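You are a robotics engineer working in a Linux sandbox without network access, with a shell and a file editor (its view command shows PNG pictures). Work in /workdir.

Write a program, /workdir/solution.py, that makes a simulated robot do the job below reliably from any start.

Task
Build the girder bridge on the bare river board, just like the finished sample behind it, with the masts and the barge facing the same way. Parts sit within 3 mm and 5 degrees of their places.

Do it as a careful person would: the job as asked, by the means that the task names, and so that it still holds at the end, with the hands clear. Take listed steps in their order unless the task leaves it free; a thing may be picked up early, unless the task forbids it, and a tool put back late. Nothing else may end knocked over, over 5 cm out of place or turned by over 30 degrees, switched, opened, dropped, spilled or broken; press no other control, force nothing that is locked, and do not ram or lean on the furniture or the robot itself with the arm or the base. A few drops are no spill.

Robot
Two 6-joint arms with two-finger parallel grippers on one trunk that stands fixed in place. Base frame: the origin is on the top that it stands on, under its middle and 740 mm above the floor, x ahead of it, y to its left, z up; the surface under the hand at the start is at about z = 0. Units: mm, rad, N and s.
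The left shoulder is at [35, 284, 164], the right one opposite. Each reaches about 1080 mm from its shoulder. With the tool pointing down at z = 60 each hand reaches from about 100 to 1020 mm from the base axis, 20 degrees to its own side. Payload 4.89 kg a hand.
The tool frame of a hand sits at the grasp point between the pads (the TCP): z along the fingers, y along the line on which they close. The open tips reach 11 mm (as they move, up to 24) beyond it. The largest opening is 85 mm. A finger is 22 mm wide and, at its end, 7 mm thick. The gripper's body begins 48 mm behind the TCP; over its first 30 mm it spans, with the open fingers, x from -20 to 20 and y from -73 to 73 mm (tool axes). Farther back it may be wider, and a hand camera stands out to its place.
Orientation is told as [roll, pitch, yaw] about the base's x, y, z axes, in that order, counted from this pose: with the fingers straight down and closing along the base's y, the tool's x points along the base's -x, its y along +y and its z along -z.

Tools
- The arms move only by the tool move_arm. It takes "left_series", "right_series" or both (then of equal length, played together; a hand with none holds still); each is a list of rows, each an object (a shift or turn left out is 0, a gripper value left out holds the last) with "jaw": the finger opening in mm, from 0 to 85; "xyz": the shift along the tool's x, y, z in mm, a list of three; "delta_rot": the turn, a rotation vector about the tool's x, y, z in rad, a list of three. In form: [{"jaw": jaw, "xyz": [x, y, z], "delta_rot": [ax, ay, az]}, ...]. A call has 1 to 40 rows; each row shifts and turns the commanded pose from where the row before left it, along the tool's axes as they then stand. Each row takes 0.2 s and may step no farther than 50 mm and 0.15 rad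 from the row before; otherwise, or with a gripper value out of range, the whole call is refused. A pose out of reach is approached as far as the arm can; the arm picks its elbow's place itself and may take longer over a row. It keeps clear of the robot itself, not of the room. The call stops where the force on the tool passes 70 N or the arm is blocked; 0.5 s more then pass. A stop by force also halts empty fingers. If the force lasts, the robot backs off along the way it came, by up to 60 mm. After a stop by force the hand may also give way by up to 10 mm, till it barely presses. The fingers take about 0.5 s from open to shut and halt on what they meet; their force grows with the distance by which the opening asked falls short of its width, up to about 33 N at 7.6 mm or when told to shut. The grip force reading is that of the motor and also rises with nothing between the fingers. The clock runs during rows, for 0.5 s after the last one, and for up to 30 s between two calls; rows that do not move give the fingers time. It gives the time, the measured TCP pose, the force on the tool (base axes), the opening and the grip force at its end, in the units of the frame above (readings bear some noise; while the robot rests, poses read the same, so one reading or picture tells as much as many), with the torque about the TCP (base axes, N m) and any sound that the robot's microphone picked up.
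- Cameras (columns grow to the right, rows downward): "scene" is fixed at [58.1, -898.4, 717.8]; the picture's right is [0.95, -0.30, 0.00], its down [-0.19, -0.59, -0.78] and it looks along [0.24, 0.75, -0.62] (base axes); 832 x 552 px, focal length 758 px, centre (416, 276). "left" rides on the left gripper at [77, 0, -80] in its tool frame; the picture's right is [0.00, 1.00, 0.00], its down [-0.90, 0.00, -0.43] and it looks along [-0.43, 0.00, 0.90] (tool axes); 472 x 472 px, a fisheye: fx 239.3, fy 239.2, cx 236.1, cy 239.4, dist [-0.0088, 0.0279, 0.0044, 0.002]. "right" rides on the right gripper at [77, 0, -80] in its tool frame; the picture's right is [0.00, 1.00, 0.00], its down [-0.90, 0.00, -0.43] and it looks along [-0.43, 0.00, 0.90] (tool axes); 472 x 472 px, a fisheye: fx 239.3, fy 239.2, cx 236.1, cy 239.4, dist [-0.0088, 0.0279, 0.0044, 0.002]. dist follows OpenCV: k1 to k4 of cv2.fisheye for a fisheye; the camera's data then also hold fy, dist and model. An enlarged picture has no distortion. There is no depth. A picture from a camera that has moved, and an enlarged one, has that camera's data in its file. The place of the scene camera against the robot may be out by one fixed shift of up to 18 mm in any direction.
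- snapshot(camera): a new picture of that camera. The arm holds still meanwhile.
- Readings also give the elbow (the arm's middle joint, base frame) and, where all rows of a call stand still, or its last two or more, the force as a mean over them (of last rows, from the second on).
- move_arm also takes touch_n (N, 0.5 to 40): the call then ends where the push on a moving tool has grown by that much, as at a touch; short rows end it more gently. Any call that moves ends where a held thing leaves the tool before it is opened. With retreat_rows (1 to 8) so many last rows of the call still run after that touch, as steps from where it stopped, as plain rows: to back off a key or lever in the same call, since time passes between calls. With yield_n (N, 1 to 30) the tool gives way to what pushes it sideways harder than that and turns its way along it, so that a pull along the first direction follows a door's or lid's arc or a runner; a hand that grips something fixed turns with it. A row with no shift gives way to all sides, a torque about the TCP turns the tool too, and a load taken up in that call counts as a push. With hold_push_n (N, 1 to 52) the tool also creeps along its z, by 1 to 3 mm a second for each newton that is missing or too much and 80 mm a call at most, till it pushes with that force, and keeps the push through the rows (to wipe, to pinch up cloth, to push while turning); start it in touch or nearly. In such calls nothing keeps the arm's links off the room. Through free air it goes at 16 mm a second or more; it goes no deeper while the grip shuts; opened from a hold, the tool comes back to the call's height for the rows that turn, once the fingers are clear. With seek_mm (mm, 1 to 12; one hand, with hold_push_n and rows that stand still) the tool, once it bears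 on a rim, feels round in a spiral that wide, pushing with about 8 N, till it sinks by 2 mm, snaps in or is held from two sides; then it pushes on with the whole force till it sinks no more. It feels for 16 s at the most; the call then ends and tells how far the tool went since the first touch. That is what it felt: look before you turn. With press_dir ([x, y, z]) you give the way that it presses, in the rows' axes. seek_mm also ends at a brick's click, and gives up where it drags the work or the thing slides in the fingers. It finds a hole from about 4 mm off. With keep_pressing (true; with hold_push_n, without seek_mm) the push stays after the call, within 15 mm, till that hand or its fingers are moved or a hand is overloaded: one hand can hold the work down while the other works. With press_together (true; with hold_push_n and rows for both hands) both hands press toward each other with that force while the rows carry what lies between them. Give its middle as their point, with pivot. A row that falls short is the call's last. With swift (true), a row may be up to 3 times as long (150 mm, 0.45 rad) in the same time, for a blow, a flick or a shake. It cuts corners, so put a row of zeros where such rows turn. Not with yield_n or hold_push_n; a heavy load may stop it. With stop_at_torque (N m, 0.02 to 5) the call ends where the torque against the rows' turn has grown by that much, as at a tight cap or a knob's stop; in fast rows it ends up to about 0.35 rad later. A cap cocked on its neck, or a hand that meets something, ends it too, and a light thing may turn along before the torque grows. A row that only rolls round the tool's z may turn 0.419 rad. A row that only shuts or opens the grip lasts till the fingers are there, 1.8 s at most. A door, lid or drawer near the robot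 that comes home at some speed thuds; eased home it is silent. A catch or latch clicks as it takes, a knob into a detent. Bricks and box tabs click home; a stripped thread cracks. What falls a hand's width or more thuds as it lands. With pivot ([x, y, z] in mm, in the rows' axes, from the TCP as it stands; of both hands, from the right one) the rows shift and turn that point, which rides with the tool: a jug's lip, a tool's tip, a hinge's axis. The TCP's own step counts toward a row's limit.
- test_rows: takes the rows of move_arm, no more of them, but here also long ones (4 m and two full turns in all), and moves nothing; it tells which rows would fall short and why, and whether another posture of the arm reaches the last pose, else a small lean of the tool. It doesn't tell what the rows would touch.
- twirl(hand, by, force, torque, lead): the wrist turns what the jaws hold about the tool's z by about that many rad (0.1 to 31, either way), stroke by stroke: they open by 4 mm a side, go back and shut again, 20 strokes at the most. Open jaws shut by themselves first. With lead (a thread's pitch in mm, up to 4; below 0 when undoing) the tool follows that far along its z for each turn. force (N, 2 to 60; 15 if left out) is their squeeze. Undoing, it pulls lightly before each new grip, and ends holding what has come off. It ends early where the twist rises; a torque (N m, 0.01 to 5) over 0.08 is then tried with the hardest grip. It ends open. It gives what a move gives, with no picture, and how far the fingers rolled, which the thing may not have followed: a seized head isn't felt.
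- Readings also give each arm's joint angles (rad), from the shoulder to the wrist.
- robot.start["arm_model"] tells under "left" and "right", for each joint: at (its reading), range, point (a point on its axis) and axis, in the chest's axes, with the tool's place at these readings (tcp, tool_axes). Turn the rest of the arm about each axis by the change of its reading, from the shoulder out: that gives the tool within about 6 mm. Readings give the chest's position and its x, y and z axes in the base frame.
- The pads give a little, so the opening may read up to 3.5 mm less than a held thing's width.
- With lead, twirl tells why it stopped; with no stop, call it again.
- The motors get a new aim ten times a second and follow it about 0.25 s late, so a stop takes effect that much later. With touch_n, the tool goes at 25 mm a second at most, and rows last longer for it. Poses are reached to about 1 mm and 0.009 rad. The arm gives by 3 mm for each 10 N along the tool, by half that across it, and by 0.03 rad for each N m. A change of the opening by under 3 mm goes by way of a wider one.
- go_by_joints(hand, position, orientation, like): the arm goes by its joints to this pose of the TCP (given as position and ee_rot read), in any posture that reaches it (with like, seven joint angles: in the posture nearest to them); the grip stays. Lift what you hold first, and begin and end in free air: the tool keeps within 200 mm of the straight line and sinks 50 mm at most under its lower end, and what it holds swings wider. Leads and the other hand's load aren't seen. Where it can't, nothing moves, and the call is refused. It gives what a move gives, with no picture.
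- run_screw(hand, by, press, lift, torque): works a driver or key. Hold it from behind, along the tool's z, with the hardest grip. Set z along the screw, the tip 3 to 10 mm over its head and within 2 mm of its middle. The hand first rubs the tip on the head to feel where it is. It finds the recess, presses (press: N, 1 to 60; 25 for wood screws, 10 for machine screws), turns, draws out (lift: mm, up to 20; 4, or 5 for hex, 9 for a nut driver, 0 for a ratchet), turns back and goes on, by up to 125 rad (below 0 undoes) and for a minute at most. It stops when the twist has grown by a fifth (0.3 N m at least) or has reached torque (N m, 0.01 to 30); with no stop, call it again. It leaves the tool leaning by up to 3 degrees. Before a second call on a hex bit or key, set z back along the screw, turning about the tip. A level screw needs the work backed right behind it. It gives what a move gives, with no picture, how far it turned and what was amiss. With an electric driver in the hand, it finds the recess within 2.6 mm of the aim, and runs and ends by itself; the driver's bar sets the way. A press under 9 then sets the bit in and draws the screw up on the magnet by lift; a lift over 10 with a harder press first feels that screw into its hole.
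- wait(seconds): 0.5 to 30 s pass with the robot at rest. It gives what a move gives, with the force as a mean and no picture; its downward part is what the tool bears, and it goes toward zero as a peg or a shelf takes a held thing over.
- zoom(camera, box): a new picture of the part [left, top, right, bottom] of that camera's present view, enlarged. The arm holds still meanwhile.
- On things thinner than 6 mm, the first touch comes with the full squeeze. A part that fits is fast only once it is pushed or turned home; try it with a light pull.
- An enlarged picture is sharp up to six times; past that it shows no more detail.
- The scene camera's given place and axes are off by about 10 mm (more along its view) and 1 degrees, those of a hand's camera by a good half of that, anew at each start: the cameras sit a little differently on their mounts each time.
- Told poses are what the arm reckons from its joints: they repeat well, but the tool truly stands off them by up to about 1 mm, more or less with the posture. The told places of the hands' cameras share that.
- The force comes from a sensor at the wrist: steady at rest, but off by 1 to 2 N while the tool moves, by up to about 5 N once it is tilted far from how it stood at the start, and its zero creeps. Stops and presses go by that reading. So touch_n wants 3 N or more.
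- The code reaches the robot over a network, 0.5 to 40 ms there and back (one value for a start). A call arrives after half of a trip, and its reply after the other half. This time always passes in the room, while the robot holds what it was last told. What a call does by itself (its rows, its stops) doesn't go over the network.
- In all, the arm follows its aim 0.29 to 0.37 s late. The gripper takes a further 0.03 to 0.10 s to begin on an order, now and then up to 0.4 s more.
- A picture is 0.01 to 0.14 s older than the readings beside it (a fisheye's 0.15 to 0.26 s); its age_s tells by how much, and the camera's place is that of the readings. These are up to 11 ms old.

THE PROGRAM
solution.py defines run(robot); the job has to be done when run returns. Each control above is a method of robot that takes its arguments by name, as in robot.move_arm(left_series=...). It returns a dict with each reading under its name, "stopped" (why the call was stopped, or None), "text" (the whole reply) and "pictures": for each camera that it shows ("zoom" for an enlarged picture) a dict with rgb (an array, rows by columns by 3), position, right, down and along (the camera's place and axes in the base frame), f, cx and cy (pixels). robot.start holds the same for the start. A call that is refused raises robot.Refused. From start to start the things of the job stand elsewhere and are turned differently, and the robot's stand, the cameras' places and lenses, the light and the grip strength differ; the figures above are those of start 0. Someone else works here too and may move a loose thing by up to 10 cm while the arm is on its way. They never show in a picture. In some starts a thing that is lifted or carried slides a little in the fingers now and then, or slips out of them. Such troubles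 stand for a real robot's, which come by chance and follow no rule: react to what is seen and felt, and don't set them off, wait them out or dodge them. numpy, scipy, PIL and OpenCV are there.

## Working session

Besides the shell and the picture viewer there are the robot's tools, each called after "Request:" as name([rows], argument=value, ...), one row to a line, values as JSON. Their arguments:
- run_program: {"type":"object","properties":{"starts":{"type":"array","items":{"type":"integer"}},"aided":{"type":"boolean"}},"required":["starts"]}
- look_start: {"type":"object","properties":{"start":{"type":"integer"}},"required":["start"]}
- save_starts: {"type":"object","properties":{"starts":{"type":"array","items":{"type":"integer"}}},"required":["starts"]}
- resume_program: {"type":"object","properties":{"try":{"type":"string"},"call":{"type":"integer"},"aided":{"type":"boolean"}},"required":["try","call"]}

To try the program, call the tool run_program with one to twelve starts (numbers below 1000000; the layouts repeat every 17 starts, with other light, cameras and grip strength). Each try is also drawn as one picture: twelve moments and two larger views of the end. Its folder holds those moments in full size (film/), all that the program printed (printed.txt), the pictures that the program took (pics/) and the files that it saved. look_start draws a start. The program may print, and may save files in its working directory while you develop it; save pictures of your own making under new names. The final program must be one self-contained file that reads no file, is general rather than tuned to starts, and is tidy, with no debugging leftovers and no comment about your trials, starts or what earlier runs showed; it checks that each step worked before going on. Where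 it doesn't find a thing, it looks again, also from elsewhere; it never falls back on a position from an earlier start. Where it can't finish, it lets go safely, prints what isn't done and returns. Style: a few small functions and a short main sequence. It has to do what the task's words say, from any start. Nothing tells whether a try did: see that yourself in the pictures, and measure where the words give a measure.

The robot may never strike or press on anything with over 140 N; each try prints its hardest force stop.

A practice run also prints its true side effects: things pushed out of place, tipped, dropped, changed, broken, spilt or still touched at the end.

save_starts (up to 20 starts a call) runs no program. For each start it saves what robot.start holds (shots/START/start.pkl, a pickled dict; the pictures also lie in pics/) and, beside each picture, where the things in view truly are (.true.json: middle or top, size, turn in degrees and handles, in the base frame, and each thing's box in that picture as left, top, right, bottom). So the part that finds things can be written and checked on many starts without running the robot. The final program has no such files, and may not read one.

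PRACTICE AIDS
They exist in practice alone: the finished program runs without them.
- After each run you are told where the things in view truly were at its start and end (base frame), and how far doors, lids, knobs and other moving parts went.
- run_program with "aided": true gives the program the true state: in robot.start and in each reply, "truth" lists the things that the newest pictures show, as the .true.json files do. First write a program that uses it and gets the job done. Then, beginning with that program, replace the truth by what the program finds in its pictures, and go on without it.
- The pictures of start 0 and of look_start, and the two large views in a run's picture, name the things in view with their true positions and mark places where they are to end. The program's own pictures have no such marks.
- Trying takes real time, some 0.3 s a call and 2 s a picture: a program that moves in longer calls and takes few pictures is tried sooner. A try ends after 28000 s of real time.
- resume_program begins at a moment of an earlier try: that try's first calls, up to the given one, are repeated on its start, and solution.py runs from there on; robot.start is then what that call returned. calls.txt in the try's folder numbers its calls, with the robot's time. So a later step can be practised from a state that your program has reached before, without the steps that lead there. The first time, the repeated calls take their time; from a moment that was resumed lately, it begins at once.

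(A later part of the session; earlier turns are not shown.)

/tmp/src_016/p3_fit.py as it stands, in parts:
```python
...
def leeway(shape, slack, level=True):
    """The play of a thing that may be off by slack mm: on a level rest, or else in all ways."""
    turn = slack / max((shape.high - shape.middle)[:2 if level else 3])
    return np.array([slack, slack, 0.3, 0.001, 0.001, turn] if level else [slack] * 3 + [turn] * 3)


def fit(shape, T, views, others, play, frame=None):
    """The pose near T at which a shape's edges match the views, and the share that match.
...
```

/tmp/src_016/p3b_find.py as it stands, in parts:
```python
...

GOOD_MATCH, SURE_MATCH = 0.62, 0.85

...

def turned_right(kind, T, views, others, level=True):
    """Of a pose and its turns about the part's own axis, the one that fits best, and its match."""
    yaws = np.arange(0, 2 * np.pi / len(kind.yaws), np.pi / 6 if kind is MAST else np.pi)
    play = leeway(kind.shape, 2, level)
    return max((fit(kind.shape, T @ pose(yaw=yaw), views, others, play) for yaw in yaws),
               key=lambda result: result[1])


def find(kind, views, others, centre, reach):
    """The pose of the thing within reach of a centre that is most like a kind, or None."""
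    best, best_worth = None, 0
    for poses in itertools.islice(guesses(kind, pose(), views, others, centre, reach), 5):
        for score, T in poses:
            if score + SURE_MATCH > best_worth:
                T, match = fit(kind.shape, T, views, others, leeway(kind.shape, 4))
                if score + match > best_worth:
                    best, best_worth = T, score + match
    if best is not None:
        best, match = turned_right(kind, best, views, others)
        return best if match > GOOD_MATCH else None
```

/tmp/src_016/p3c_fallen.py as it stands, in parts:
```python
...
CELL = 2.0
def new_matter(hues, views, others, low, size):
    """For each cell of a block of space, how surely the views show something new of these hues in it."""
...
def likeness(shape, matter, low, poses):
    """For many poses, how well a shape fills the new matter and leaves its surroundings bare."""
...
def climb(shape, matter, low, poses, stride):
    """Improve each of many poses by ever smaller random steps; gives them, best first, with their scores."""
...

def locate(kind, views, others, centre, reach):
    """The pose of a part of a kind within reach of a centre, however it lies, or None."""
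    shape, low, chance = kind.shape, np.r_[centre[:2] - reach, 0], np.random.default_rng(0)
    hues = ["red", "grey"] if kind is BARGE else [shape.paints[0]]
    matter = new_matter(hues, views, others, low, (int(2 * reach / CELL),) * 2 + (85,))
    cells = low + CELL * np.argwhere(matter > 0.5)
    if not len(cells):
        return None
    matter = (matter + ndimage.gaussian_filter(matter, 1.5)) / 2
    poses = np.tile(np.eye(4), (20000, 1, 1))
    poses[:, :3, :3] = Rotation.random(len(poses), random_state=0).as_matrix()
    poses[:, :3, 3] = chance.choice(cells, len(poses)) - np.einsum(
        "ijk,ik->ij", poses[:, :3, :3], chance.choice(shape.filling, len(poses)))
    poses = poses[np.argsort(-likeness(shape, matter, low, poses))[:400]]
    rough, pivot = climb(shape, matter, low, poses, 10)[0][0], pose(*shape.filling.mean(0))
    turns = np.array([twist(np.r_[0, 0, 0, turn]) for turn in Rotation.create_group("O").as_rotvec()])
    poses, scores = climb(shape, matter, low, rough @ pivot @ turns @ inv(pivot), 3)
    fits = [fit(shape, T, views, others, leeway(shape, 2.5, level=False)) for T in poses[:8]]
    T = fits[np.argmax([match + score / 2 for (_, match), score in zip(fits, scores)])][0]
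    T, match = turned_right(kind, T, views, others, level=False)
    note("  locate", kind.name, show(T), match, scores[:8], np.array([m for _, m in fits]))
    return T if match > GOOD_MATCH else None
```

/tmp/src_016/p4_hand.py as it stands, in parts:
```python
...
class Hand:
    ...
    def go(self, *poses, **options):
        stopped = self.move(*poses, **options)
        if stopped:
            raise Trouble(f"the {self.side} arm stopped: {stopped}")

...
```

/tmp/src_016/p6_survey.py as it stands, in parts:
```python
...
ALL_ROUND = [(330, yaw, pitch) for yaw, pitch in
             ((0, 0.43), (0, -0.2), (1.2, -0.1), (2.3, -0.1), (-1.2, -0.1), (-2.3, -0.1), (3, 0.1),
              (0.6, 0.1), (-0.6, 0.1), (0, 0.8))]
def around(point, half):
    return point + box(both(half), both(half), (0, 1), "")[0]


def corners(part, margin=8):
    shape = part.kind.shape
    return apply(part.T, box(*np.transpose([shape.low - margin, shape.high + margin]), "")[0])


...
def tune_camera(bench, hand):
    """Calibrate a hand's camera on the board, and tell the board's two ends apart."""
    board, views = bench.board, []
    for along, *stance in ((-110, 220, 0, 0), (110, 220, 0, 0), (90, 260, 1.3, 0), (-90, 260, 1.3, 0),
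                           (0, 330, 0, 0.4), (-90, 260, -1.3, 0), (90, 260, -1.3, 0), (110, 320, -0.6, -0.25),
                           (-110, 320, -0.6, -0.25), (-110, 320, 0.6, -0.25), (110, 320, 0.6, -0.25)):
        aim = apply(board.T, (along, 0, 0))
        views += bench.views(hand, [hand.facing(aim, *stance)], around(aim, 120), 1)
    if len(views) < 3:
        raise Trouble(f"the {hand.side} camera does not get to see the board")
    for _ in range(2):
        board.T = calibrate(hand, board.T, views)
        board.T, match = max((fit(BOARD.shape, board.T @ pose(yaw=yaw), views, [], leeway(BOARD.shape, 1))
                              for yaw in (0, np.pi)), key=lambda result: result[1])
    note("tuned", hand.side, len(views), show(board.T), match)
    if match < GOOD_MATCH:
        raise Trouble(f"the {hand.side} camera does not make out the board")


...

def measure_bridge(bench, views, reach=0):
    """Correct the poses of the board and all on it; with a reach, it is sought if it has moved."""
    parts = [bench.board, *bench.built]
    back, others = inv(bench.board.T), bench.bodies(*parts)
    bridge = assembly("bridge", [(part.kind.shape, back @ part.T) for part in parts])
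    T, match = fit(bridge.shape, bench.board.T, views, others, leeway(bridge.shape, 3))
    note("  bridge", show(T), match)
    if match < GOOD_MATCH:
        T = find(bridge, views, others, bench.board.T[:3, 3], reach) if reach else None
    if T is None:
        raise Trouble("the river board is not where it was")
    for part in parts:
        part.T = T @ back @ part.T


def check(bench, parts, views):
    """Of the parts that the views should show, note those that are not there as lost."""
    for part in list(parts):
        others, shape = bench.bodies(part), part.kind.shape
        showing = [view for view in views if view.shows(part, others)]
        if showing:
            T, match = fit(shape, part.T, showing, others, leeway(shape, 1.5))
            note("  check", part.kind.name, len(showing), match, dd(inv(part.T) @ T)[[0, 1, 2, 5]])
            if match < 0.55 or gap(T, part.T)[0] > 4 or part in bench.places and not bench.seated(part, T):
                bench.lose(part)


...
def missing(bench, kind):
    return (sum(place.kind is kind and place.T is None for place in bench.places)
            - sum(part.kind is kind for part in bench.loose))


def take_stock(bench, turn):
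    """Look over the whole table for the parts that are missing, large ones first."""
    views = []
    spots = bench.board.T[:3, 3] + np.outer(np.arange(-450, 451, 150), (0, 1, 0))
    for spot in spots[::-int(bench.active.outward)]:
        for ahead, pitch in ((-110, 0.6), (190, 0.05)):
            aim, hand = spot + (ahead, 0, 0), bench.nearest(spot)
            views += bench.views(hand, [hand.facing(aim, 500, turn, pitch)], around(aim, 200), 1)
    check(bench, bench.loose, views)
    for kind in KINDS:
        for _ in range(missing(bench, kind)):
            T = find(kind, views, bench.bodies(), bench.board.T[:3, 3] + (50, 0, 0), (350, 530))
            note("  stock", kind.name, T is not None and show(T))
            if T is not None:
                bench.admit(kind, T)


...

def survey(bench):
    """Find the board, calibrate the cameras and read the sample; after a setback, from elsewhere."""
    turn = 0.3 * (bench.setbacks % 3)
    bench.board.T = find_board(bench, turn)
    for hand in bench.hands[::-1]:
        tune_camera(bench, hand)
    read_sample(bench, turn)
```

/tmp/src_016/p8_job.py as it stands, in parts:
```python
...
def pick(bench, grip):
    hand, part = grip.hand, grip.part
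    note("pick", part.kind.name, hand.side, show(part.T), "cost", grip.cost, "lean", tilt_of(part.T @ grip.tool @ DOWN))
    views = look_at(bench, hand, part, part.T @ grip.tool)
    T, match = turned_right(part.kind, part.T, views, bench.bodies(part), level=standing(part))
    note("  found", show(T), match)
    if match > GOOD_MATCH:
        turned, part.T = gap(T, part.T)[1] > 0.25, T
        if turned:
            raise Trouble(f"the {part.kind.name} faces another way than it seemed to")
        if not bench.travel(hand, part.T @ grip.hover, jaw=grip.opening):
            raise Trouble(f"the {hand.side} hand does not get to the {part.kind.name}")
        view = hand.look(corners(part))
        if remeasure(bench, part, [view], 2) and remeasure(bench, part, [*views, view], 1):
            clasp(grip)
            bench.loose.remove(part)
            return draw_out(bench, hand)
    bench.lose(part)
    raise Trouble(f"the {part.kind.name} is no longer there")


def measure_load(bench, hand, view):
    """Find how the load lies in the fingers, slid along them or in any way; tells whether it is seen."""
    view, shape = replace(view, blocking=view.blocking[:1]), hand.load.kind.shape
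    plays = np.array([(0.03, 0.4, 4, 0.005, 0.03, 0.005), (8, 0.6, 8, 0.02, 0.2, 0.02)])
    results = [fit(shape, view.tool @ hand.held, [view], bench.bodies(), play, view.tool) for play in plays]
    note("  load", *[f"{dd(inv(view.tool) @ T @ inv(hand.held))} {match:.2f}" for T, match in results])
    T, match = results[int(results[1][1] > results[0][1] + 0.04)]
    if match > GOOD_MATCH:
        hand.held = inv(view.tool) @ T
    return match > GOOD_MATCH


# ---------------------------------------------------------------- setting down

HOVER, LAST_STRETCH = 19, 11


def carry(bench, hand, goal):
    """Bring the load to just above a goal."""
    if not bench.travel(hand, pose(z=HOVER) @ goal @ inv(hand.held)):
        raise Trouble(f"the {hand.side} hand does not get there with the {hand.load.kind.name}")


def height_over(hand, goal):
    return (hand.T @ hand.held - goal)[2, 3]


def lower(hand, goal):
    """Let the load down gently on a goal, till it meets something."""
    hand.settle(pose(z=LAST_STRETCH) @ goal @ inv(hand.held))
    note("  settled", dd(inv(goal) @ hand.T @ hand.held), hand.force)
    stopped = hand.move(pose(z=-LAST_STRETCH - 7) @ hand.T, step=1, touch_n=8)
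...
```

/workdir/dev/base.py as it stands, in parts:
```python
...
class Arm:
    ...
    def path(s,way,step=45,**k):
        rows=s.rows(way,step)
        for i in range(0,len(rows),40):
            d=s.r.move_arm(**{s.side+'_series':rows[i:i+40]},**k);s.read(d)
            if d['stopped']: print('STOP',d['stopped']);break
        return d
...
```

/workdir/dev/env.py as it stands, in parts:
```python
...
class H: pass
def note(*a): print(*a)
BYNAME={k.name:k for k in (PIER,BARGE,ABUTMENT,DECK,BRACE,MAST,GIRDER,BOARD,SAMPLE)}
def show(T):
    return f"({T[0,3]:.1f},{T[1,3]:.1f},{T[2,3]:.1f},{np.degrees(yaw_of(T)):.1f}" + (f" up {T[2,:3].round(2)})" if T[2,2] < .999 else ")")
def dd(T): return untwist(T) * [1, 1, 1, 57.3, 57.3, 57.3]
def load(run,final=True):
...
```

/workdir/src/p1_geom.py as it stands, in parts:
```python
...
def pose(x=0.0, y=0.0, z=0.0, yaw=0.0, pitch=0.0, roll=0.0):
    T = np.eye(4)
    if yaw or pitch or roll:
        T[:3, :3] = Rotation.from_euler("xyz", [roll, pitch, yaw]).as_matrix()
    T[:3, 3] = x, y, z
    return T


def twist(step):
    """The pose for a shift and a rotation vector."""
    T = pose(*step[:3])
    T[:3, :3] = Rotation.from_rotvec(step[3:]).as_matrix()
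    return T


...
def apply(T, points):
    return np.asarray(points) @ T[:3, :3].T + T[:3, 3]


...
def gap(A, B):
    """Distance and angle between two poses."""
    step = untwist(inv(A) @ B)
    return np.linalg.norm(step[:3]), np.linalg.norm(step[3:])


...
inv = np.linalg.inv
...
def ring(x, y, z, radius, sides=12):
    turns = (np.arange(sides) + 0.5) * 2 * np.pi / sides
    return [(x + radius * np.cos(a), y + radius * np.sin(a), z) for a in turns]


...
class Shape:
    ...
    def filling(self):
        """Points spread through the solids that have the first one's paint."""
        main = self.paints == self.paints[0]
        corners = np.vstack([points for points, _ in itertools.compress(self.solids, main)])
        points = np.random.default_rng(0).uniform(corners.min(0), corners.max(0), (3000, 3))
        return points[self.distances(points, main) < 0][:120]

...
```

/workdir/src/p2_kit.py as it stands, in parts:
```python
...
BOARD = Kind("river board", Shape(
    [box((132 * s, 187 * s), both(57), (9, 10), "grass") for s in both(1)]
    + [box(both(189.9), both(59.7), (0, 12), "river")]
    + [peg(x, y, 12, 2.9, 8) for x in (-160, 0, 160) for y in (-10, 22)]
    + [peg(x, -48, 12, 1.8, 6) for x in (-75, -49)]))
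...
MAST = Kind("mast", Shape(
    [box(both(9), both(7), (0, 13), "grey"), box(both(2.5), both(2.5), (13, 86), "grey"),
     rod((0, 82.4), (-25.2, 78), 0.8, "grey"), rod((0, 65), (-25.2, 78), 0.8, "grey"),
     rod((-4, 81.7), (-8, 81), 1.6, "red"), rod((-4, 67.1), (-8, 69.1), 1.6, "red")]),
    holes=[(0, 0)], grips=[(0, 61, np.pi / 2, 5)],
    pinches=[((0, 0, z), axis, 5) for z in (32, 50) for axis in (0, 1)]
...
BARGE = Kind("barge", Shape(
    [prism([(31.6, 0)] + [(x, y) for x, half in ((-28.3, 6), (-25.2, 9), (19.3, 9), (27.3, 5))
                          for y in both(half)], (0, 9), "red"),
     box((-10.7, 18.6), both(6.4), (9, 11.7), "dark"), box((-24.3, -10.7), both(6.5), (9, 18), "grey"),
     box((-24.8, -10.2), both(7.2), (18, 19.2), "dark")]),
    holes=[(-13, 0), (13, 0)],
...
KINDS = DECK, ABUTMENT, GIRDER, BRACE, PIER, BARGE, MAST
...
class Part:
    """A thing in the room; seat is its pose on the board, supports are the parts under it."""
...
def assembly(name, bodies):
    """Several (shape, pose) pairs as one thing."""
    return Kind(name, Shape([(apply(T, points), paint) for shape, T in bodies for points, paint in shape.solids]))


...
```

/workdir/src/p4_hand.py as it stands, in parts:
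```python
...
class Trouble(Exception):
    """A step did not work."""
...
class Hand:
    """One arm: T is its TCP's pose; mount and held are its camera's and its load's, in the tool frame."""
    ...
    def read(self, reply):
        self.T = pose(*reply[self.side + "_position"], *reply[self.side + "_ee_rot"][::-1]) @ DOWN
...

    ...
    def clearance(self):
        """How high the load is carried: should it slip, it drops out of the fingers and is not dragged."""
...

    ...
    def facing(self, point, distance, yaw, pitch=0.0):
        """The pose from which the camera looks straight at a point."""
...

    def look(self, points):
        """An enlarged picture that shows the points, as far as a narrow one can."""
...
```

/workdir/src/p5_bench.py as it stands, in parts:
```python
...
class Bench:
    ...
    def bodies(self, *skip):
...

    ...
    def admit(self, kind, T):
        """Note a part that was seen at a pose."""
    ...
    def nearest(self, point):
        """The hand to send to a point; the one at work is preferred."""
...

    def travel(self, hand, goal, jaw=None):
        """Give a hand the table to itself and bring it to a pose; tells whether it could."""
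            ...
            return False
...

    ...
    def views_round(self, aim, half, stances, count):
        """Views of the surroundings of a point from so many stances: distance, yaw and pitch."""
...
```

```bash
cd /workdir; cat > /tmp/ed.py <<'E'
def sub(f,a,b,n=1):
    f='/workdir/'+f
    s=open(f).read(); assert s.count(a)>=1,(f,a); assert n==0 or s.count(a)==n,(f,a,s.count(a)); open(f,'w').write(s.replace(a,b))
def between(f,a,b,new):
    f='/workdir/'+f
    s=open(f).read(); i=s.index(a); j=s.index(b,i+1) if b else len(s); open(f,'w').write(s[:i]+new+s[j:])
E
python - <<'E'
import sys; sys.path.insert(0,'/tmp')
from ed import *
between('src/p3b_find.py','def turned_right','def find(','''def best_of(fits):
    return max(fits, key=lambda result: result[1])


def turned_right(kind, T, views, others, level=True):
    """Of a pose and the turns in which the part looks much the same, the one that fits best, and its match."""
    shape = kind.shape
    yaws = np.arange(0, 2 * np.pi / len(kind.yaws), np.pi / 6 if kind is MAST else np.pi)
    flips = [pose(), pose(z=shape.filling[:, 2].max(), roll=np.pi)][:1 if level else 2]
    return best_of(fit(shape, T @ flip @ pose(yaw=yaw), views, others, leeway(shape, 2, level))
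                   for flip in flips for yaw in yaws)


''')
between('src/p3c_fallen.py','def locate(',None,'''def tumbled(kind, views, others, centre, reach):
    """The few poses within reach of a centre in which a part that lies anyhow is most likely."""
    shape, low, chance = kind.shape, np.r_[centre[:2] - reach, 0], np.random.default_rng(0)
    hues = ["red", "grey"] if kind is BARGE else [shape.paints[0]]
    matter = new_matter(hues, views, others, low, (int(2 * reach / CELL),) * 2 + (85,))
    cells = low + CELL * np.argwhere(matter > 0.5)
    if not len(cells):
        return []
    matter = (matter + ndimage.gaussian_filter(matter, 1.5)) / 2
    poses = np.tile(np.eye(4), (20000, 1, 1))
    poses[:, :3, :3] = Rotation.random(len(poses), random_state=0).as_matrix()
    poses[:, :3, 3] = chance.choice(cells, len(poses)) - np.einsum(
        "ijk,ik->ij", poses[:, :3, :3], chance.choice(shape.filling, len(poses)))
    poses = poses[np.argsort(-likeness(shape, matter, low, poses))[:400]]
    rough, pivot = climb(shape, matter, low, poses, 10)[0][0], pose(*shape.filling.mean(0))
    turns = np.array([twist(np.r_[0, 0, 0, turn]) for turn in Rotation.create_group("O").as_rotvec()])
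    poses, scores = climb(shape, matter, low, rough @ pivot @ turns @ inv(pivot), 3)
    fits = [fit(shape, T, views, others, leeway(shape, 2.5, level=False)) for T in poses[scores > scores[0] - 0.15]]
    note("  tumbled", scores[:len(fits)], np.array([m for _, m in fits]))
    return [T for T, _ in sorted(fits, key=lambda result: -result[1])[:3]]


def locate(part, views, others, centre, reach):
    """The pose of a lost part within reach of a centre, however it lies, and its match."""
    options = [part.T, find(part.kind, views, others, centre, reach), *tumbled(part.kind, views, others, centre, reach)]
    fits = [turned_right(part.kind, T, views, others, level=False) for T in options if T is not None]
    note("  locate", part.kind.name, *[f"{show(T)} {match:.2f}" for T, match in fits])
    return max(fits, key=lambda result: result[1] + 0.015 * result[0][2, 2])
''')
f='src/p6_survey.py'
sub(f,'''        board.T, match = max((fit(BOARD.shape, board.T @ pose(yaw=yaw), views, [], leeway(BOARD.shape, 1))
                              for yaw in (0, np.pi)), key=lambda result: result[1])
''','''        board.T, match = best_of(fit(BOARD.shape, board.T @ pose(yaw=yaw), views, [], leeway(BOARD.shape, 1))
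                                 for yaw in (0, np.pi))
''')
between(f,'def measure_bridge','def check(','''def measure_bridge(bench, views, reach=0):
    """Correct the poses of the board and all on it; with a reach, it is sought if it has moved."""
    parts, start = [bench.board, *bench.built], bench.board.T
    others = bench.bodies(*parts)
    bridge = assembly("bridge", [(part.kind.shape, inv(start) @ part.T) for part in parts])
    T, match = fit(bridge.shape, start, views, others, leeway(bridge.shape, 3))
    note("  bridge", show(T), match)
    if match < FAIR_MATCH:
        options = [fit(bridge.shape, start, views, others, leeway(bridge.shape, slack))[0] for slack in (3, 7, 14)]
        options += [find(bridge, views, others, start[:3, 3], reach)] if reach else []
        T, match = best_of(fit(bridge.shape, T, views, others, leeway(bridge.shape, 2))
                           for T in options if T is not None)
        note("  bridge again", show(T), match)
    if match < GOOD_MATCH:
        raise Trouble("the river board is not where it was")
    for part in parts:
        part.T = T @ inv(start) @ part.T


''')
sub('src/p3b_find.py','GOOD_MATCH, SURE_MATCH = 0.62, 0.85','GOOD_MATCH, FAIR_MATCH, SURE_MATCH = 0.62, 0.76, 0.85')
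sub('src/p3b_find.py','FAIR_MATCH','CLEAR_MATCH'); sub(f,'FAIR_MATCH','CLEAR_MATCH')
between(f,'def take_stock','def survey(','''def take_stock(bench, looker, turn):
    """Look over the whole table, with one hand or else the nearer, for the parts that are missing."""
    views = []
    spots = bench.board.T[:3, 3] + np.outer(np.arange(-450, 451, 150), (0, 1, 0))
    for spot in spots[::-int(bench.active.outward)]:
        for ahead, pitch in ((-110, 0.6), (190, 0.05)):
            aim, hand = spot + (ahead, 0, 0), looker or bench.nearest(spot)
            views += bench.views(hand, [hand.facing(aim, 500, turn, pitch)], around(aim, 200), 1)
    check(bench, bench.loose, views)
    for kind in KINDS:
        for _ in range(missing(bench, kind)):
            T = find(kind, views, bench.bodies(), bench.board.T[:3, 3] + (50, 0, 0), (350, 530))
            note("  stock", kind.name, T is not None and show(T))
            if T is not None:
                bench.admit(kind, T)


def seek(bench, part):
    """Look for a lost part where it was last, then farther afield."""
    T, match = None, 0
    for offset in [(0, 0, 0), *ring(0, 0, 0, 150, 4)]:
        if match < CLEAR_MATCH:
            aim = np.r_[apply(part.T, part.kind.shape.middle)[:2], 20] + offset
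            views = bench.views_round(aim, 150, ALL_ROUND, 6)
            check(bench, bench.loose, views)
            T, match = best_of([(T, match), locate(part, views, bench.bodies(), aim, 170)])
    if match > GOOD_MATCH:
        bench.admit(part.kind, T)


def gather(bench):
    """Find out where every part is that is lost or has not been seen yet."""
    while bench.lost:
        if missing(bench, bench.lost[0].kind) > 0:
            seek(bench, bench.lost[0])
        del bench.lost[0]
    for looker in (None, *bench.hands):
        if any(missing(bench, kind) > 0 for kind in KINDS):
            take_stock(bench, looker, bench.chance.uniform(-0.5, 0.5) if looker else 0)


''')
f='src/p8_job.py'
sub(f,'''        turned, part.T = gap(T, part.T)[1] > 0.25, T
        if turned:
            raise Trouble(f"the {part.kind.name} faces another way than it seemed to")
''','''        if gap(T, part.T)[1] > 0.25:
            bench.loose.remove(part)
            bench.admit(part.kind, T)
            raise Trouble(f"the {part.kind.name} faces another way than it seemed to")
        part.T = T
''')
between(f,'def measure_load','def height_over','''def measure_load(bench, hand, view):
    """Find how the load lies in the fingers: slid straight, else swung, else shifted in any way."""
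    view, shape, others = replace(view, blocking=view.blocking[:-1]), hand.load.kind.shape, bench.bodies()
    starts = [view.tool @ pose(z=slid) @ hand.held for slid in np.arange(0, hand.clearance - 4, 6)]
    T, match = None, 0
    for sideways, swing, steps in ((0.03, 0.004, 1), (0.5, 0.03, 1), (7, 0.15, 2)):
        play, fits = np.array([sideways, 0.4, 3, 0.005, swing, 0.005]), [(start, 0) for start in starts]
        for narrowing in (1, 0.3)[:steps]:
            fits = [fit(shape, start, [view], others, narrowing * play, view.tool) for start, _ in fits]
        note("  load", dd(inv(view.tool) @ best_of(fits)[0] @ inv(hand.held)), best_of(fits)[1])
        if best_of(fits)[1] > match + 0.04:
            T, match = best_of(fits)
    if match < GOOD_MATCH:
        raise Trouble(f"the {hand.load.kind.name} is not as it should be in the hand")
    hand.held = inv(view.tool) @ T


# ---------------------------------------------------------------- setting down

HOVER, LAST_STRETCH = 19, 11


def carry(bench, hand, goal):
    """Bring the load to just above a goal, allowing for how it has slid on the way."""
    if not bench.travel(hand, pose(z=hand.clearance + 8) @ goal @ inv(hand.held)):
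        raise Trouble(f"the {hand.side} hand does not get there with the {hand.load.kind.name}")
    measure_load(bench, hand, hand.look(corners(Part(hand.load.kind, hand.T @ hand.held), 20)))
    hand.go(pose(z=HOVER) @ goal @ inv(hand.held), step=10)


''')
E
cat > /tmp/a.py <<'E'
import sys; sys.path.insert(0,'/workdir/dev')
from env import *
class B: pass
for run in sys.argv[1:]:
  V,h=load(run)
  for i,v in enumerate(V):
    if v.who in('put','set_aside') and v.log['past']:
        n,T=v.log['past'][0]
        hand=H();hand.load=Part(BYNAME[n]);hand.held=inv(v.tool)@T;hand.width=v.log['width'];hand.clearance=Hand.clearance.fget(hand)
        b=B();b.bodies=lambda:[(BYNAME[k].shape,T) for k,T in v.log['known']]
        out=[];import env;env.note=lambda *a:out.append(f"{a[1]} {a[2]:.2f}")
        t=time.time();h0=hand.held
        try: measure_load(b,hand,v); r=dd(hand.held@inv(h0))[[0,2,4]]
        except Trouble as e: r='FAIL'
        print(run[4:],i,n,round(hand.clearance),r,'|',' '.join(out),f'{time.time()-t:.1f}s',flush=True)
E
export OMP_NUM_THREADS=1 OPENBLAS_NUM_THREADS=1; (python /tmp/a.py 016_start0 016_start40 016_start43 > /tmp/o1 &  python /tmp/a.py 016_start42 016_start41 016_start5 > /tmp/o2; wait); cat /tmp/o1 /tmp/o2 | sed 's/  */ /g' | cut -c1-200
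```

```text
start0 53 pier 34 [0.33 0.39 0.04] | [ 0.03 -0.01 0.69 -0. 0.17 0.01] 0.89 [ 0.33 0.01 0.39 0.01 0.04 -0.04] 0.94 [ 0.38 0.02 0.36 0.01 -0.01 -0.05] 0.95 0.6s
start0 61 abutment 40 [0.01 0.15 0.09] | [ 0.01 -0.02 0.15 -0.1 0.09 -0.06] 0.89 [ 0.07 -0.02 0.09 -0.1 0.1 -0.06] 0.88 [ 0.07 -0.02 0.09 -0.1 0.1 -0.07] 0.89 1.5s
start0 69 abutment 41 [ 0.76 -0.19 0.17] | [ 0.03 -0.05 0.46 0.19 -0.08 0.02] 0.78 [ 0.76 0.04 -0.19 0.13 0.17 -0.08] 0.88 [ 0.78 0.04 -0.21 0.14 0.17 -0.09] 0.87 1.5s
start0 78 barge 22 [ 0.01 -0.19 0.05] | [ 0.01 -0.03 -0.19 -0.02 0.05 0.03] 0.91 [ 0.12 0.02 -0.33 -0.09 0.11 -0.1 ] 0.91 [ 0.15 0.03 -0.39 -0.08 0.1 -0.13] 0.91 0.3s
start0 86 deck 15 [ 0.01 0.25 -0.12] | [ 0.01 -0.02 0.25 0.01 -0.12 0.26] 0.95 [ 0.06 -0.01 0.19 0.01 -0.13 0.26] 0.95 [ 0.06 -0.02 0.2 0. -0.09 0.27] 0.95 1.1s
start0 94 deck 15 [ 0.03 -0.21 -0.05] | [ 0.03 -0. -0.21 0.02 -0.05 -0.14] 0.95 [ 0.1 -0. -0.31 -0. -0.05 -0.14] 0.96 [ 0.1 -0. -0.31 -0. -0.02 -0.14] 0.95 1.1s
start0 102 girder 25 [-0. 0.59 -0.06] | [-0. -0.04 0.59 0.03 -0.06 0.04] 0.93 [ 0.08 -0.04 0.54 0.03 -0.14 0.05] 0.93 [ 0.11 -0.03 0.46 0.04 -0.14 0.05] 0.93 1.5s
start0 111 girder 25 [-0.01 0.3 -0.08] | [-0.01 0.08 0.3 0.11 -0.08 0. ] 0.88 [-0.51 -0.02 1.84 -0.01 0.3 -0.01] 0.85 [-0.13 0.11 0.43 0.12 -0.11 -0.03] 0.87 1.6s
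start0 139 girder 25 [ 0. 0.44 -0.02] | [ 0. 0.12 0.44 0.37 -0.02 -0.08] 0.83 [-0.18 0.05 1.79 0.41 0.3 -0.06] 0.82 [-0.66 -0.12 3.74 0.47 2.75 0.22] 0.81 1.5s
start0 148 girder 26 [ 0. -0.04 0.04] | [ 0. 0.16 -0.04 0.2 0.04 -0.13] 0.89 [ 0.14 0.16 -0.1 0.2 -0.05 -0.12] 0.91 [ 0.2 0.17 -0.26 0.23 -0.02 -0.13] 0.90 1.3s
start0 178 brace 15 [-0.02 0.46 -0.18] | [-0.02 0. 0.46 0.1 -0.18 0.27] 0.96 [-0.04 0. 0.5 0.1 -0.22 0.27] 0.96 [-0.04 0. 0.49 0.11 -0.22 0.28] 0.96 0.7s
start0 186 brace 15 [-0.01 0.34 -0.11] | [-0.01 -0.03 0.34 0.12 -0.11 0.13] 0.95 [ 0.01 -0.02 0.32 0.11 -0.12 0.13] 0.95 [ 0.01 -0.02 0.32 0.13 -0.12 0.14] 0.95 0.6s
start0 195 mast 29 [-0. -0.32 -0.05] | [-0. 0.01 -0.32 0.05 -0.05 0. ] 0.93 [-0.18 -0. -0.12 0.05 -0. -0.01] 0.94 [-0.43 -0.02 0.16 0.05 0.09 -0.03] 0.94 0.5s
start0 203 mast 29 [-0. -0.05 0.06] | [-0. 0.03 -0.05 0.06 0.06 0.03] 0.96 [-0.1 0.02 0.05 0.06 0.1 0.03] 0.96 [-0.25 0.01 0.22 0.06 0.16 0.05] 0.97 0.5s
start40 44 pier 34 [-0.01 -0. 0.03] | [-0.01 0.11 -0. 0.1 0.03 -0.09] 0.95 [-0.21 0.12 0.2 0.11 0.21 -0.1 ] 0.96 [-0.3 0.16 0.3 0.09 0.27 -0.14] 0.92 0.4s
start40 89 abutment 40 [-0.02 -0.19 -0.03] | [-0.02 0.09 -0.19 0.12 -0.03 -0.15] 0.85 [-0.32 0.1 0.12 0.08 0.02 -0.13] 0.87 [-0.31 0.11 0.12 0.13 -0.02 -0.15] 0.88 1.1s
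start40 98 abutment 40 [-0.02 -0.22 0.09] | [-0.02 0.09 -0.22 0.05 0.09 -0.05] 0.88 [-0.28 0.09 0.06 0.02 0.13 -0.04] 0.89 [-0.28 0.09 0.06 0.03 0.13 -0.05] 0.89 1.3s
start40 107 barge 26 [ 0.41 -0.57 1. ] | [ 0.02 0.13 0.19 -0.11 0.13 0.06] 0.88 [ 0.41 0.12 -0.57 -0.09 1. -0. ] 0.92 [ 0.18 0.14 -0.46 -0.04 1.59 -0.03] 0.91 0.3s
start40 115 deck 15 [-0.74 -0. -0.22] | [-0.09 0.09 -0.99 -0.09 0.26 -0.15] 0.81 [-0.74 0.11 -0. 0.01 -0.22 -0.16] 0.96 [-0.74 0.11 -0. 0.01 -0.22 -0.16] 0.96 0.9s
start40 123 deck 20 [0.14 0.17 0.14] | [ 0.14 0.13 0.17 -0.02 0.14 -0.01] 0.95 [ 0.29 0.13 0.01 -0.01 -0.02 -0. ] 0.97 [ 0.29 0.13 0.01 -0.01 -0.02 -0. ] 0.97 1.6s
start40 132 girder 25 [ 0. -0.4 -0. ] | [ 0. 0.22 -0.4 0.38 -0. -0.13] 0.86 [ 0.16 0.22 -0.25 0.39 1.72 -0.19] 0.85 [ 0.53 0.22 -1.67 0.47 1.35 -0.18] 0.86 1.4s
start40 140 girder 25 [-0. -0.34 -0.09] | [-0. 0.09 -0.34 0.21 -0.09 -0.19] 0.88 [-0.02 0.09 -0.29 0.22 -0.15 -0.18] 0.88 [-0.02 0.11 -0.29 0.23 -0.13 -0.19] 0.88 1.4s
start40 148 girder 25 [ 0. -0.3 -0. ] | [ 0. 0.19 -0.3 0.16 -0. -0.08] 0.86 [ 0.19 0.18 -0.51 0.16 -0.1 -0.08] 0.87 [ 0.37 0.18 -0.44 0.2 1.6 -0.12] 0.84 1.3s
start40 157 girder 25 [-0.02 -0.26 -0.15] | [-0.02 0.1 -0.26 0.17 -0.15 -0.08] 0.84 [ 0.29 0.09 -1.63 0.27 1.36 -0.14] 0.87 [ 0.23 0.09 -1.37 0.24 1.4 -0.16] 0.87 1.3s
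start40 166 brace 15 [-0.07 -0.28 -0.13] | [-0.07 0.05 -0.28 -0.16 -0.13 0.01] 0.96 [-0.24 0.05 -0.04 -0.18 -0.2 0.01] 0.98 [-0.24 0.05 -0.05 -0.19 -0.2 0. ] 0.98 0.7s
start40 175 brace 15 [-0.05 -0.1 -0.09] | [-0.05 0.08 -0.1 -0.12 -0.09 -0.04] 0.95 [-0.16 0.08 0.07 -0.13 -0.15 -0.05] 0.96 [-0.17 0.08 0.06 -0.14 -0.14 -0.05] 0.96 0.6s
start40 184 mast 29 [-0. -0.05 0.07] | [-0. 0.27 -0.05 0.09 0.07 0.2 ] 0.96 [-0.36 0.27 0.33 0.09 0.22 0.18] 0.96 [-0.91 0.28 0.88 0.09 0.46 0.19] 0.97 0.5s
start40 192 mast 29 [0. 0.1 0.03] | [ 0. -0.01 0.1 -0.16 0.03 0.07] 0.98 [-0.12 -0.01 0.23 -0.15 0.09 0.08] 0.98 [-0.05 -0.01 0.14 -0.16 0.07 0.08] 0.98 0.5s
start43 54 pier 34 [12.01 15.13 -0.32] | [-0. -0.24 -5.57 0.24 -0.11 -0.48] 0.50 [-0.19 -0.2 -5.34 0.19 -0.28 -0.31] 0.50 [12.01 -0.57 15.13 0.33 -0.32 -0.89] 0.85 92.0s
start43 55 pier 34 [11.85 15.44 -0.56] | [-0. -0.17 -5.43 0.31 -0.06 -0.53] 0.48 [-0.27 -0.21 -5.06 0.29 -0. -0.55] 0.49 [11.85 -0.5 15.44 0.23 -0.56 -0.87] 0.86 0.5s
start43 72 pier 34 [ 0.01 -0.04 0.08] | [ 0.01 -0.27 -0.04 0.18 0.08 -0.11] 0.88 [ 0.19 -0.26 -0.23 0.17 0.03 -0.12] 0.88 [ 0.26 -0.26 -0.28 0.19 -0.07 -0.11] 0.88 0.6s
start43 80 abutment 40 [-0.01 -0.11 0.21] | [-0.01 -0.41 -0.11 -0.01 0.21 0.21] 0.85 [-0.13 -0.41 0.03 -0.03 0.29 0.21] 0.85 [-0.14 -0.42 0.02 -0.02 0.29 0.23] 0.85 1.2s
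start43 88 abutment 40 [-0. 0.25 -0.01] | [-0. -0.35 0.25 0.18 -0.01 0. ] 0.85 [-0.01 -0.35 0.27 0.18 -0.02 0. ] 0.85 [ 0. -0.35 0.25 0.18 -0.04 0.01] 0.85 1.3s
start43 97 barge 22 [ 0.58 -0.21 -0.13] | [ 0.01 -0.34 0.54 0.03 0.02 0.36] 0.84 [ 0.58 -0.34 -0.21 0.02 -0.13 0.39] 0.88 [ 0.57 -0.33 -0.17 0.05 -0.09 0.41] 0.88 0.3s
start43 106 deck 16 [ 0.03 0.57 -0.24] | [ 0.03 -0.39 0.57 -0.18 -0.24 0.13] 0.91 [ 0.17 -0.39 0.35 -0.16 -0.16 0.14] 0.92 [ 0.17 -0.39 0.35 -0.17 -0.16 0.15] 0.92 0.9s
start43 134 deck 15 [ 0.13 -0.15 0.29] | [ 0.13 -0.28 -0.15 0.06 0.29 0.06] 0.94 [ 0.28 -0.27 -0.32 0.06 0.19 0.06] 0.95 [ 0.28 -0.27 -0.32 0.06 0.19 0.06] 0.95 0.9s
start43 142 girder 26 [ 0.01 -0.01 0.04] | [ 0.01 -0.33 -0.01 -0.32 0.04 -0.21] 0.84 [ 0.22 -0.32 -0.28 -0.3 0.05 -0.21] 0.85 [-0.66 -0.44 3.39 -0.5 2.83 -0.19] 0.85 1.5s
start43 151 girder 25 [0.02 5.54 0.15] | [ 0.02 -0.32 5.54 -0.06 0.15 -0.35] 0.81 [ 0.22 -0.27 5.19 -0.01 0.32 -0.32] 0.80 [ 1.19 -0.02 3.18 0.31 1.66 -0.17] 0.78 1.5s
start43 159 girder 25 [0.75 9.99 2.89] | [-0.05 -0.69 10.44 1.09 -0.25 0.13] 0.63 [ 0.75 -0.16 9.99 1.25 2.89 -0.36] 0.78 [ 0.82 -0.18 9.86 1.25 2.93 -0.32] 0.75 1.5s
start43 160 girder 26 [ 0. 6.15 -0. ] | [ 0. -0.1 6.15 -0.22 -0. -0.28] 0.84 [ 0.02 -0.1 6.13 -0.23 0.04 -0.28] 0.85 [-3.92 -0.22 8.85 -0.12 -0.25 -0.26] 0.87 1.3s
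start43 168 girder 26 [ 0. -0.06 0.03] | [ 0. -0.24 -0.06 -0.08 0.03 -0.19] 0.82 [ 0.09 -0.23 -0.21 -0.09 0.02 -0.2 ] 0.82 [ 0.74 -0.17 -1.34 -0.11 1.7 -0.09] 0.80 1.7s
start43 176 brace 15 [ 0.04 0.4 -0.04] | [ 0.04 -0.41 0.4 -0.07 -0.04 -0.14] 0.95 [ 0.2 -0.41 0.2 -0.11 0.03 -0.15] 0.97 [ 0.21 -0.42 0.19 -0.12 0.03 -0.15] 0.97 0.7s
start43 185 brace 15 [-0.01 -0.15 0.01] | [-0.01 -0.34 -0.15 0.06 0.01 -0.33] 0.97 [-0.07 -0.35 -0.08 0.07 -0.01 -0.32] 0.97 [-0.07 -0.35 -0.08 0.07 -0.01 -0.33] 0.97 0.8s
start43 193 mast 29 [0. 0.23 0.21] | [ 0. -0.16 0.23 0.07 0.21 0.02] 0.96 [ 0.06 -0.16 0.14 0.07 0.25 0.02] 0.97 [ 0.2 -0.15 0.01 0.07 0.19 0.03] 0.97 0.6s
start43 201 mast 29 [ 0. -0.08 0.01] | [ 0. -0.21 -0.08 0.1 0.01 -0.04] 0.98 [-0.14 -0.21 0.03 0.11 0.08 -0.04] 0.98 [-0.61 -0.23 0.46 0.11 0.27 -0.05] 0.99 0.6s
start42 54 pier 33 [-0.01 0.18 0.07] | [-0.01 0.31 0.18 0. 0.07 -0.13] 0.91 [-0.32 0.32 0.46 -0.09 0.33 -0.09] 0.90 [-0.33 0.32 0.47 -0.1 0.34 -0.09] 0.90 0.6s
start42 62 abutment 40 [-0. 0.54 0.03] | [-0. 0.41 0.54 0.21 0.03 -0.04] 0.91 [-0. 0.41 0.54 0.21 0.04 -0.04] 0.91 [-0.01 0.39 0.56 0.27 0.04 0.03] 0.91 1.4s
start42 71 abutment 42 [-0.03 -0.17 0.04] | [-0.03 -0.19 -0.17 -0.1 0.04 0.22] 0.92 [-0.32 -0.18 0.11 -0.05 0.03 0.21] 0.94 [-0.34 -0.18 0.12 -0.05 0.03 0.22] 0.94 1.6s
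start42 100 barge 22 [-0. 0.09 0.05] | [-0. -0.19 0.09 0.04 0.05 0.2 ] 0.89 [-0.01 -0.19 0.07 0.05 0.27 0.2 ] 0.88 [-0.17 -0.18 0.27 0.06 0.55 0.18] 0.89 0.4s
start42 108 deck 15 [-0.01 0.14 -0.26] | [-0.01 -0.09 0.14 0.03 -0.26 0.03] 0.96 [ 0.05 -0.09 0.07 0.02 -0.28 0.03] 0.96 [ 0.05 -0.1 0.06 0.02 -0.24 0.03] 0.96 1.1s
start42 116 deck 16 [-0.07 -0.31 -0.03] | [-0.07 -0.05 -0.31 0.15 -0.03 0.02] 0.95 [-0.32 -0.05 0.09 0.16 -0.21 0.03] 0.97 [-0.33 -0.05 0.1 0.15 -0.18 0.03] 0.97 1.1s
start42 125 girder 25 [ 0. -0.59 0.01] | [ 0. -0.12 -0.59 -0.36 0.01 -0.04] 0.89 [ 0.25 -0.12 -0.85 -0.38 0.03 -0.05] 0.89 [ 0.34 -0.13 -1.03 -0.41 0.03 -0.06] 0.90 1.4s
start42 134 girder 26 [-0.01 -0.15 -0.1 ] | [-0.01 -0.16 -0.15 0.07 -0.1 -0.06] 0.91 [-0.2 -0.16 0.15 0.09 -0.21 -0.05] 0.92 [-0.21 -0.16 0.1 0.09 -0.19 -0.05] 0.92 1.4s
start42 143 girder 25 [0.01 0.26 0.04] | [ 0.01 -0.12 0.26 -0.21 0.04 0.05] 0.90 [ 0.44 -0.1 0.03 -0.14 1.88 0.03] 0.87 [-0.08 -0.13 0.67 -0.28 0.13 0.03] 0.88 1.4s
start42 152 girder 26 [0. 0.07 0.04] | [ 0. -0.17 0.07 -0.13 0.04 -0.02] 0.89 [-0.06 -0.17 0.16 -0.14 0.05 -0.02] 0.90 [-0.06 -0.18 0.13 -0.17 0.06 -0.03] 0.90 1.4s
start42 161 brace 15 [ 0.01 0. -0.1 ] | [ 0.01 -0.22 0. -0.18 -0.1 0.07] 0.98 [ 0.04 -0.21 -0.03 -0.18 -0.11 0.07] 0.98 [ 0.05 -0.22 -0.04 -0.19 -0.11 0.07] 0.98 0.7s
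start42 170 brace 15 [ 0.02 -0.01 -0. ] | [ 0.02 -0.19 -0.01 -0.12 -0. 0.05] 0.98 [ 0.09 -0.18 -0.11 -0.12 0.03 0.05] 0.98 [ 0.1 -0.19 -0.12 -0.13 0.03 0.05] 0.98 0.6s
start42 178 mast 29 [ 0. -0.19 0.05] | [ 0. -0.35 -0.19 -0.23 0.05 -0.16] 0.92 [-0.27 -0.34 0.08 -0.23 0.16 -0.18] 0.92 [-1. -0.36 0.81 -0.25 0.46 -0.16] 0.92 0.5s
start42 186 mast 30 [0. 0.01 0.26] | [ 0. -0.39 0.01 -0.29 0.26 -0.27] 0.83 [-0.25 -0.13 0.12 -0.06 0.45 -0.01] 0.86 [-0.89 -0.12 0.78 -0.07 0.69 0. ] 0.85 0.5s
start41 53 pier 34 [-0.01 -0.04 0.09] | [-0.01 0.02 -0.04 -0.02 0.09 0.27] 0.89 [-0.34 -0.01 0.26 0.04 0.36 0.25] 0.92 [-0.37 -0.01 0.31 0.04 0.36 0.27] 0.91 0.4s
start41 75 abutment 40 [ 0.01 -0.05 0.08] | [ 0.01 -0.06 -0.05 -0.04 0.08 -0.04] 0.90 [ 0.22 -0.05 -0.25 -0.04 0.03 -0.05] 0.89 [ 0.19 -0.06 -0.22 -0.05 0.06 -0.02] 0.90 1.1s
start41 97 abutment 39 [ 0.01 -0.27 0.16] | [ 0.01 -0.11 -0.27 -0.28 0.16 0.09] 0.88 [-0.08 -0.09 -0.18 -0.3 0.19 0.07] 0.89 [-0.08 -0.09 -0.18 -0.31 0.2 0.07] 0.88 1.2s
start41 120 barge 23 [ 0. -0.57 -0.15] | [ 0. 0.43 -0.57 -0.02 -0.15 -0.02] 0.97 [ 0.12 0.42 -0.63 -0.07 -0.71 0.02] 0.98 [ 0.15 0.43 -0.65 -0.08 -0.79 0.03] 0.98 0.3s
start41 142 deck 15 [-0.04 -0.06 0.04] | [-0.04 0.04 -0.06 0.2 0.04 0.1 ] 0.94 [-0.12 0.04 0.04 0.19 0.03 0.1 ] 0.94 [-0.12 0.04 0.04 0.21 0.03 0.1 ] 0.94 1.0s
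start41 164 deck 20 [0.15 0.4 0.13] | [ 0.15 -0. 0.4 0.06 0.13 0.16] 0.93 [ 0.34 -0. 0.21 0.05 -0.05 0.16] 0.96 [ 0.34 -0.01 0.21 0.05 -0.06 0.16] 0.96 1.5s
start41 186 girder 25 [-0. 0.11 0.01] | [-0. -0.01 0.11 0.33 0.01 0.11] 0.85 [ 0.03 -0.05 0.35 0.32 1.8 0.04] 0.82 [-0.78 0.21 3.63 0.34 2.82 -0.07] 0.88 1.6s
start41 208 girder 24 [ 0. -0.12 -0.15] | [ 0. -0.08 -0.12 0.06 -0.15 0.03] 0.91 [ 0.02 -0.08 0.18 0.08 -0.73 0.02] 0.90 [ 0.82 -0.04 -1.59 -0.03 1.23 0.02] 0.90 1.4s
start41 230 girder 25 [0. 1.57 0.1 ] | [ 0. 0.12 1.57 -0.14 0.1 0.13] 0.78 [ 0.15 0.08 1.17 -0.14 0.42 0.11] 0.80 [ 0.27 0.08 1.23 -0.16 2.01 0. ] 0.81 1.5sbash:  4449 Killed                     python /tmp/a.py 016_start42 016_start41 016_start5 > /tmp/o2
```

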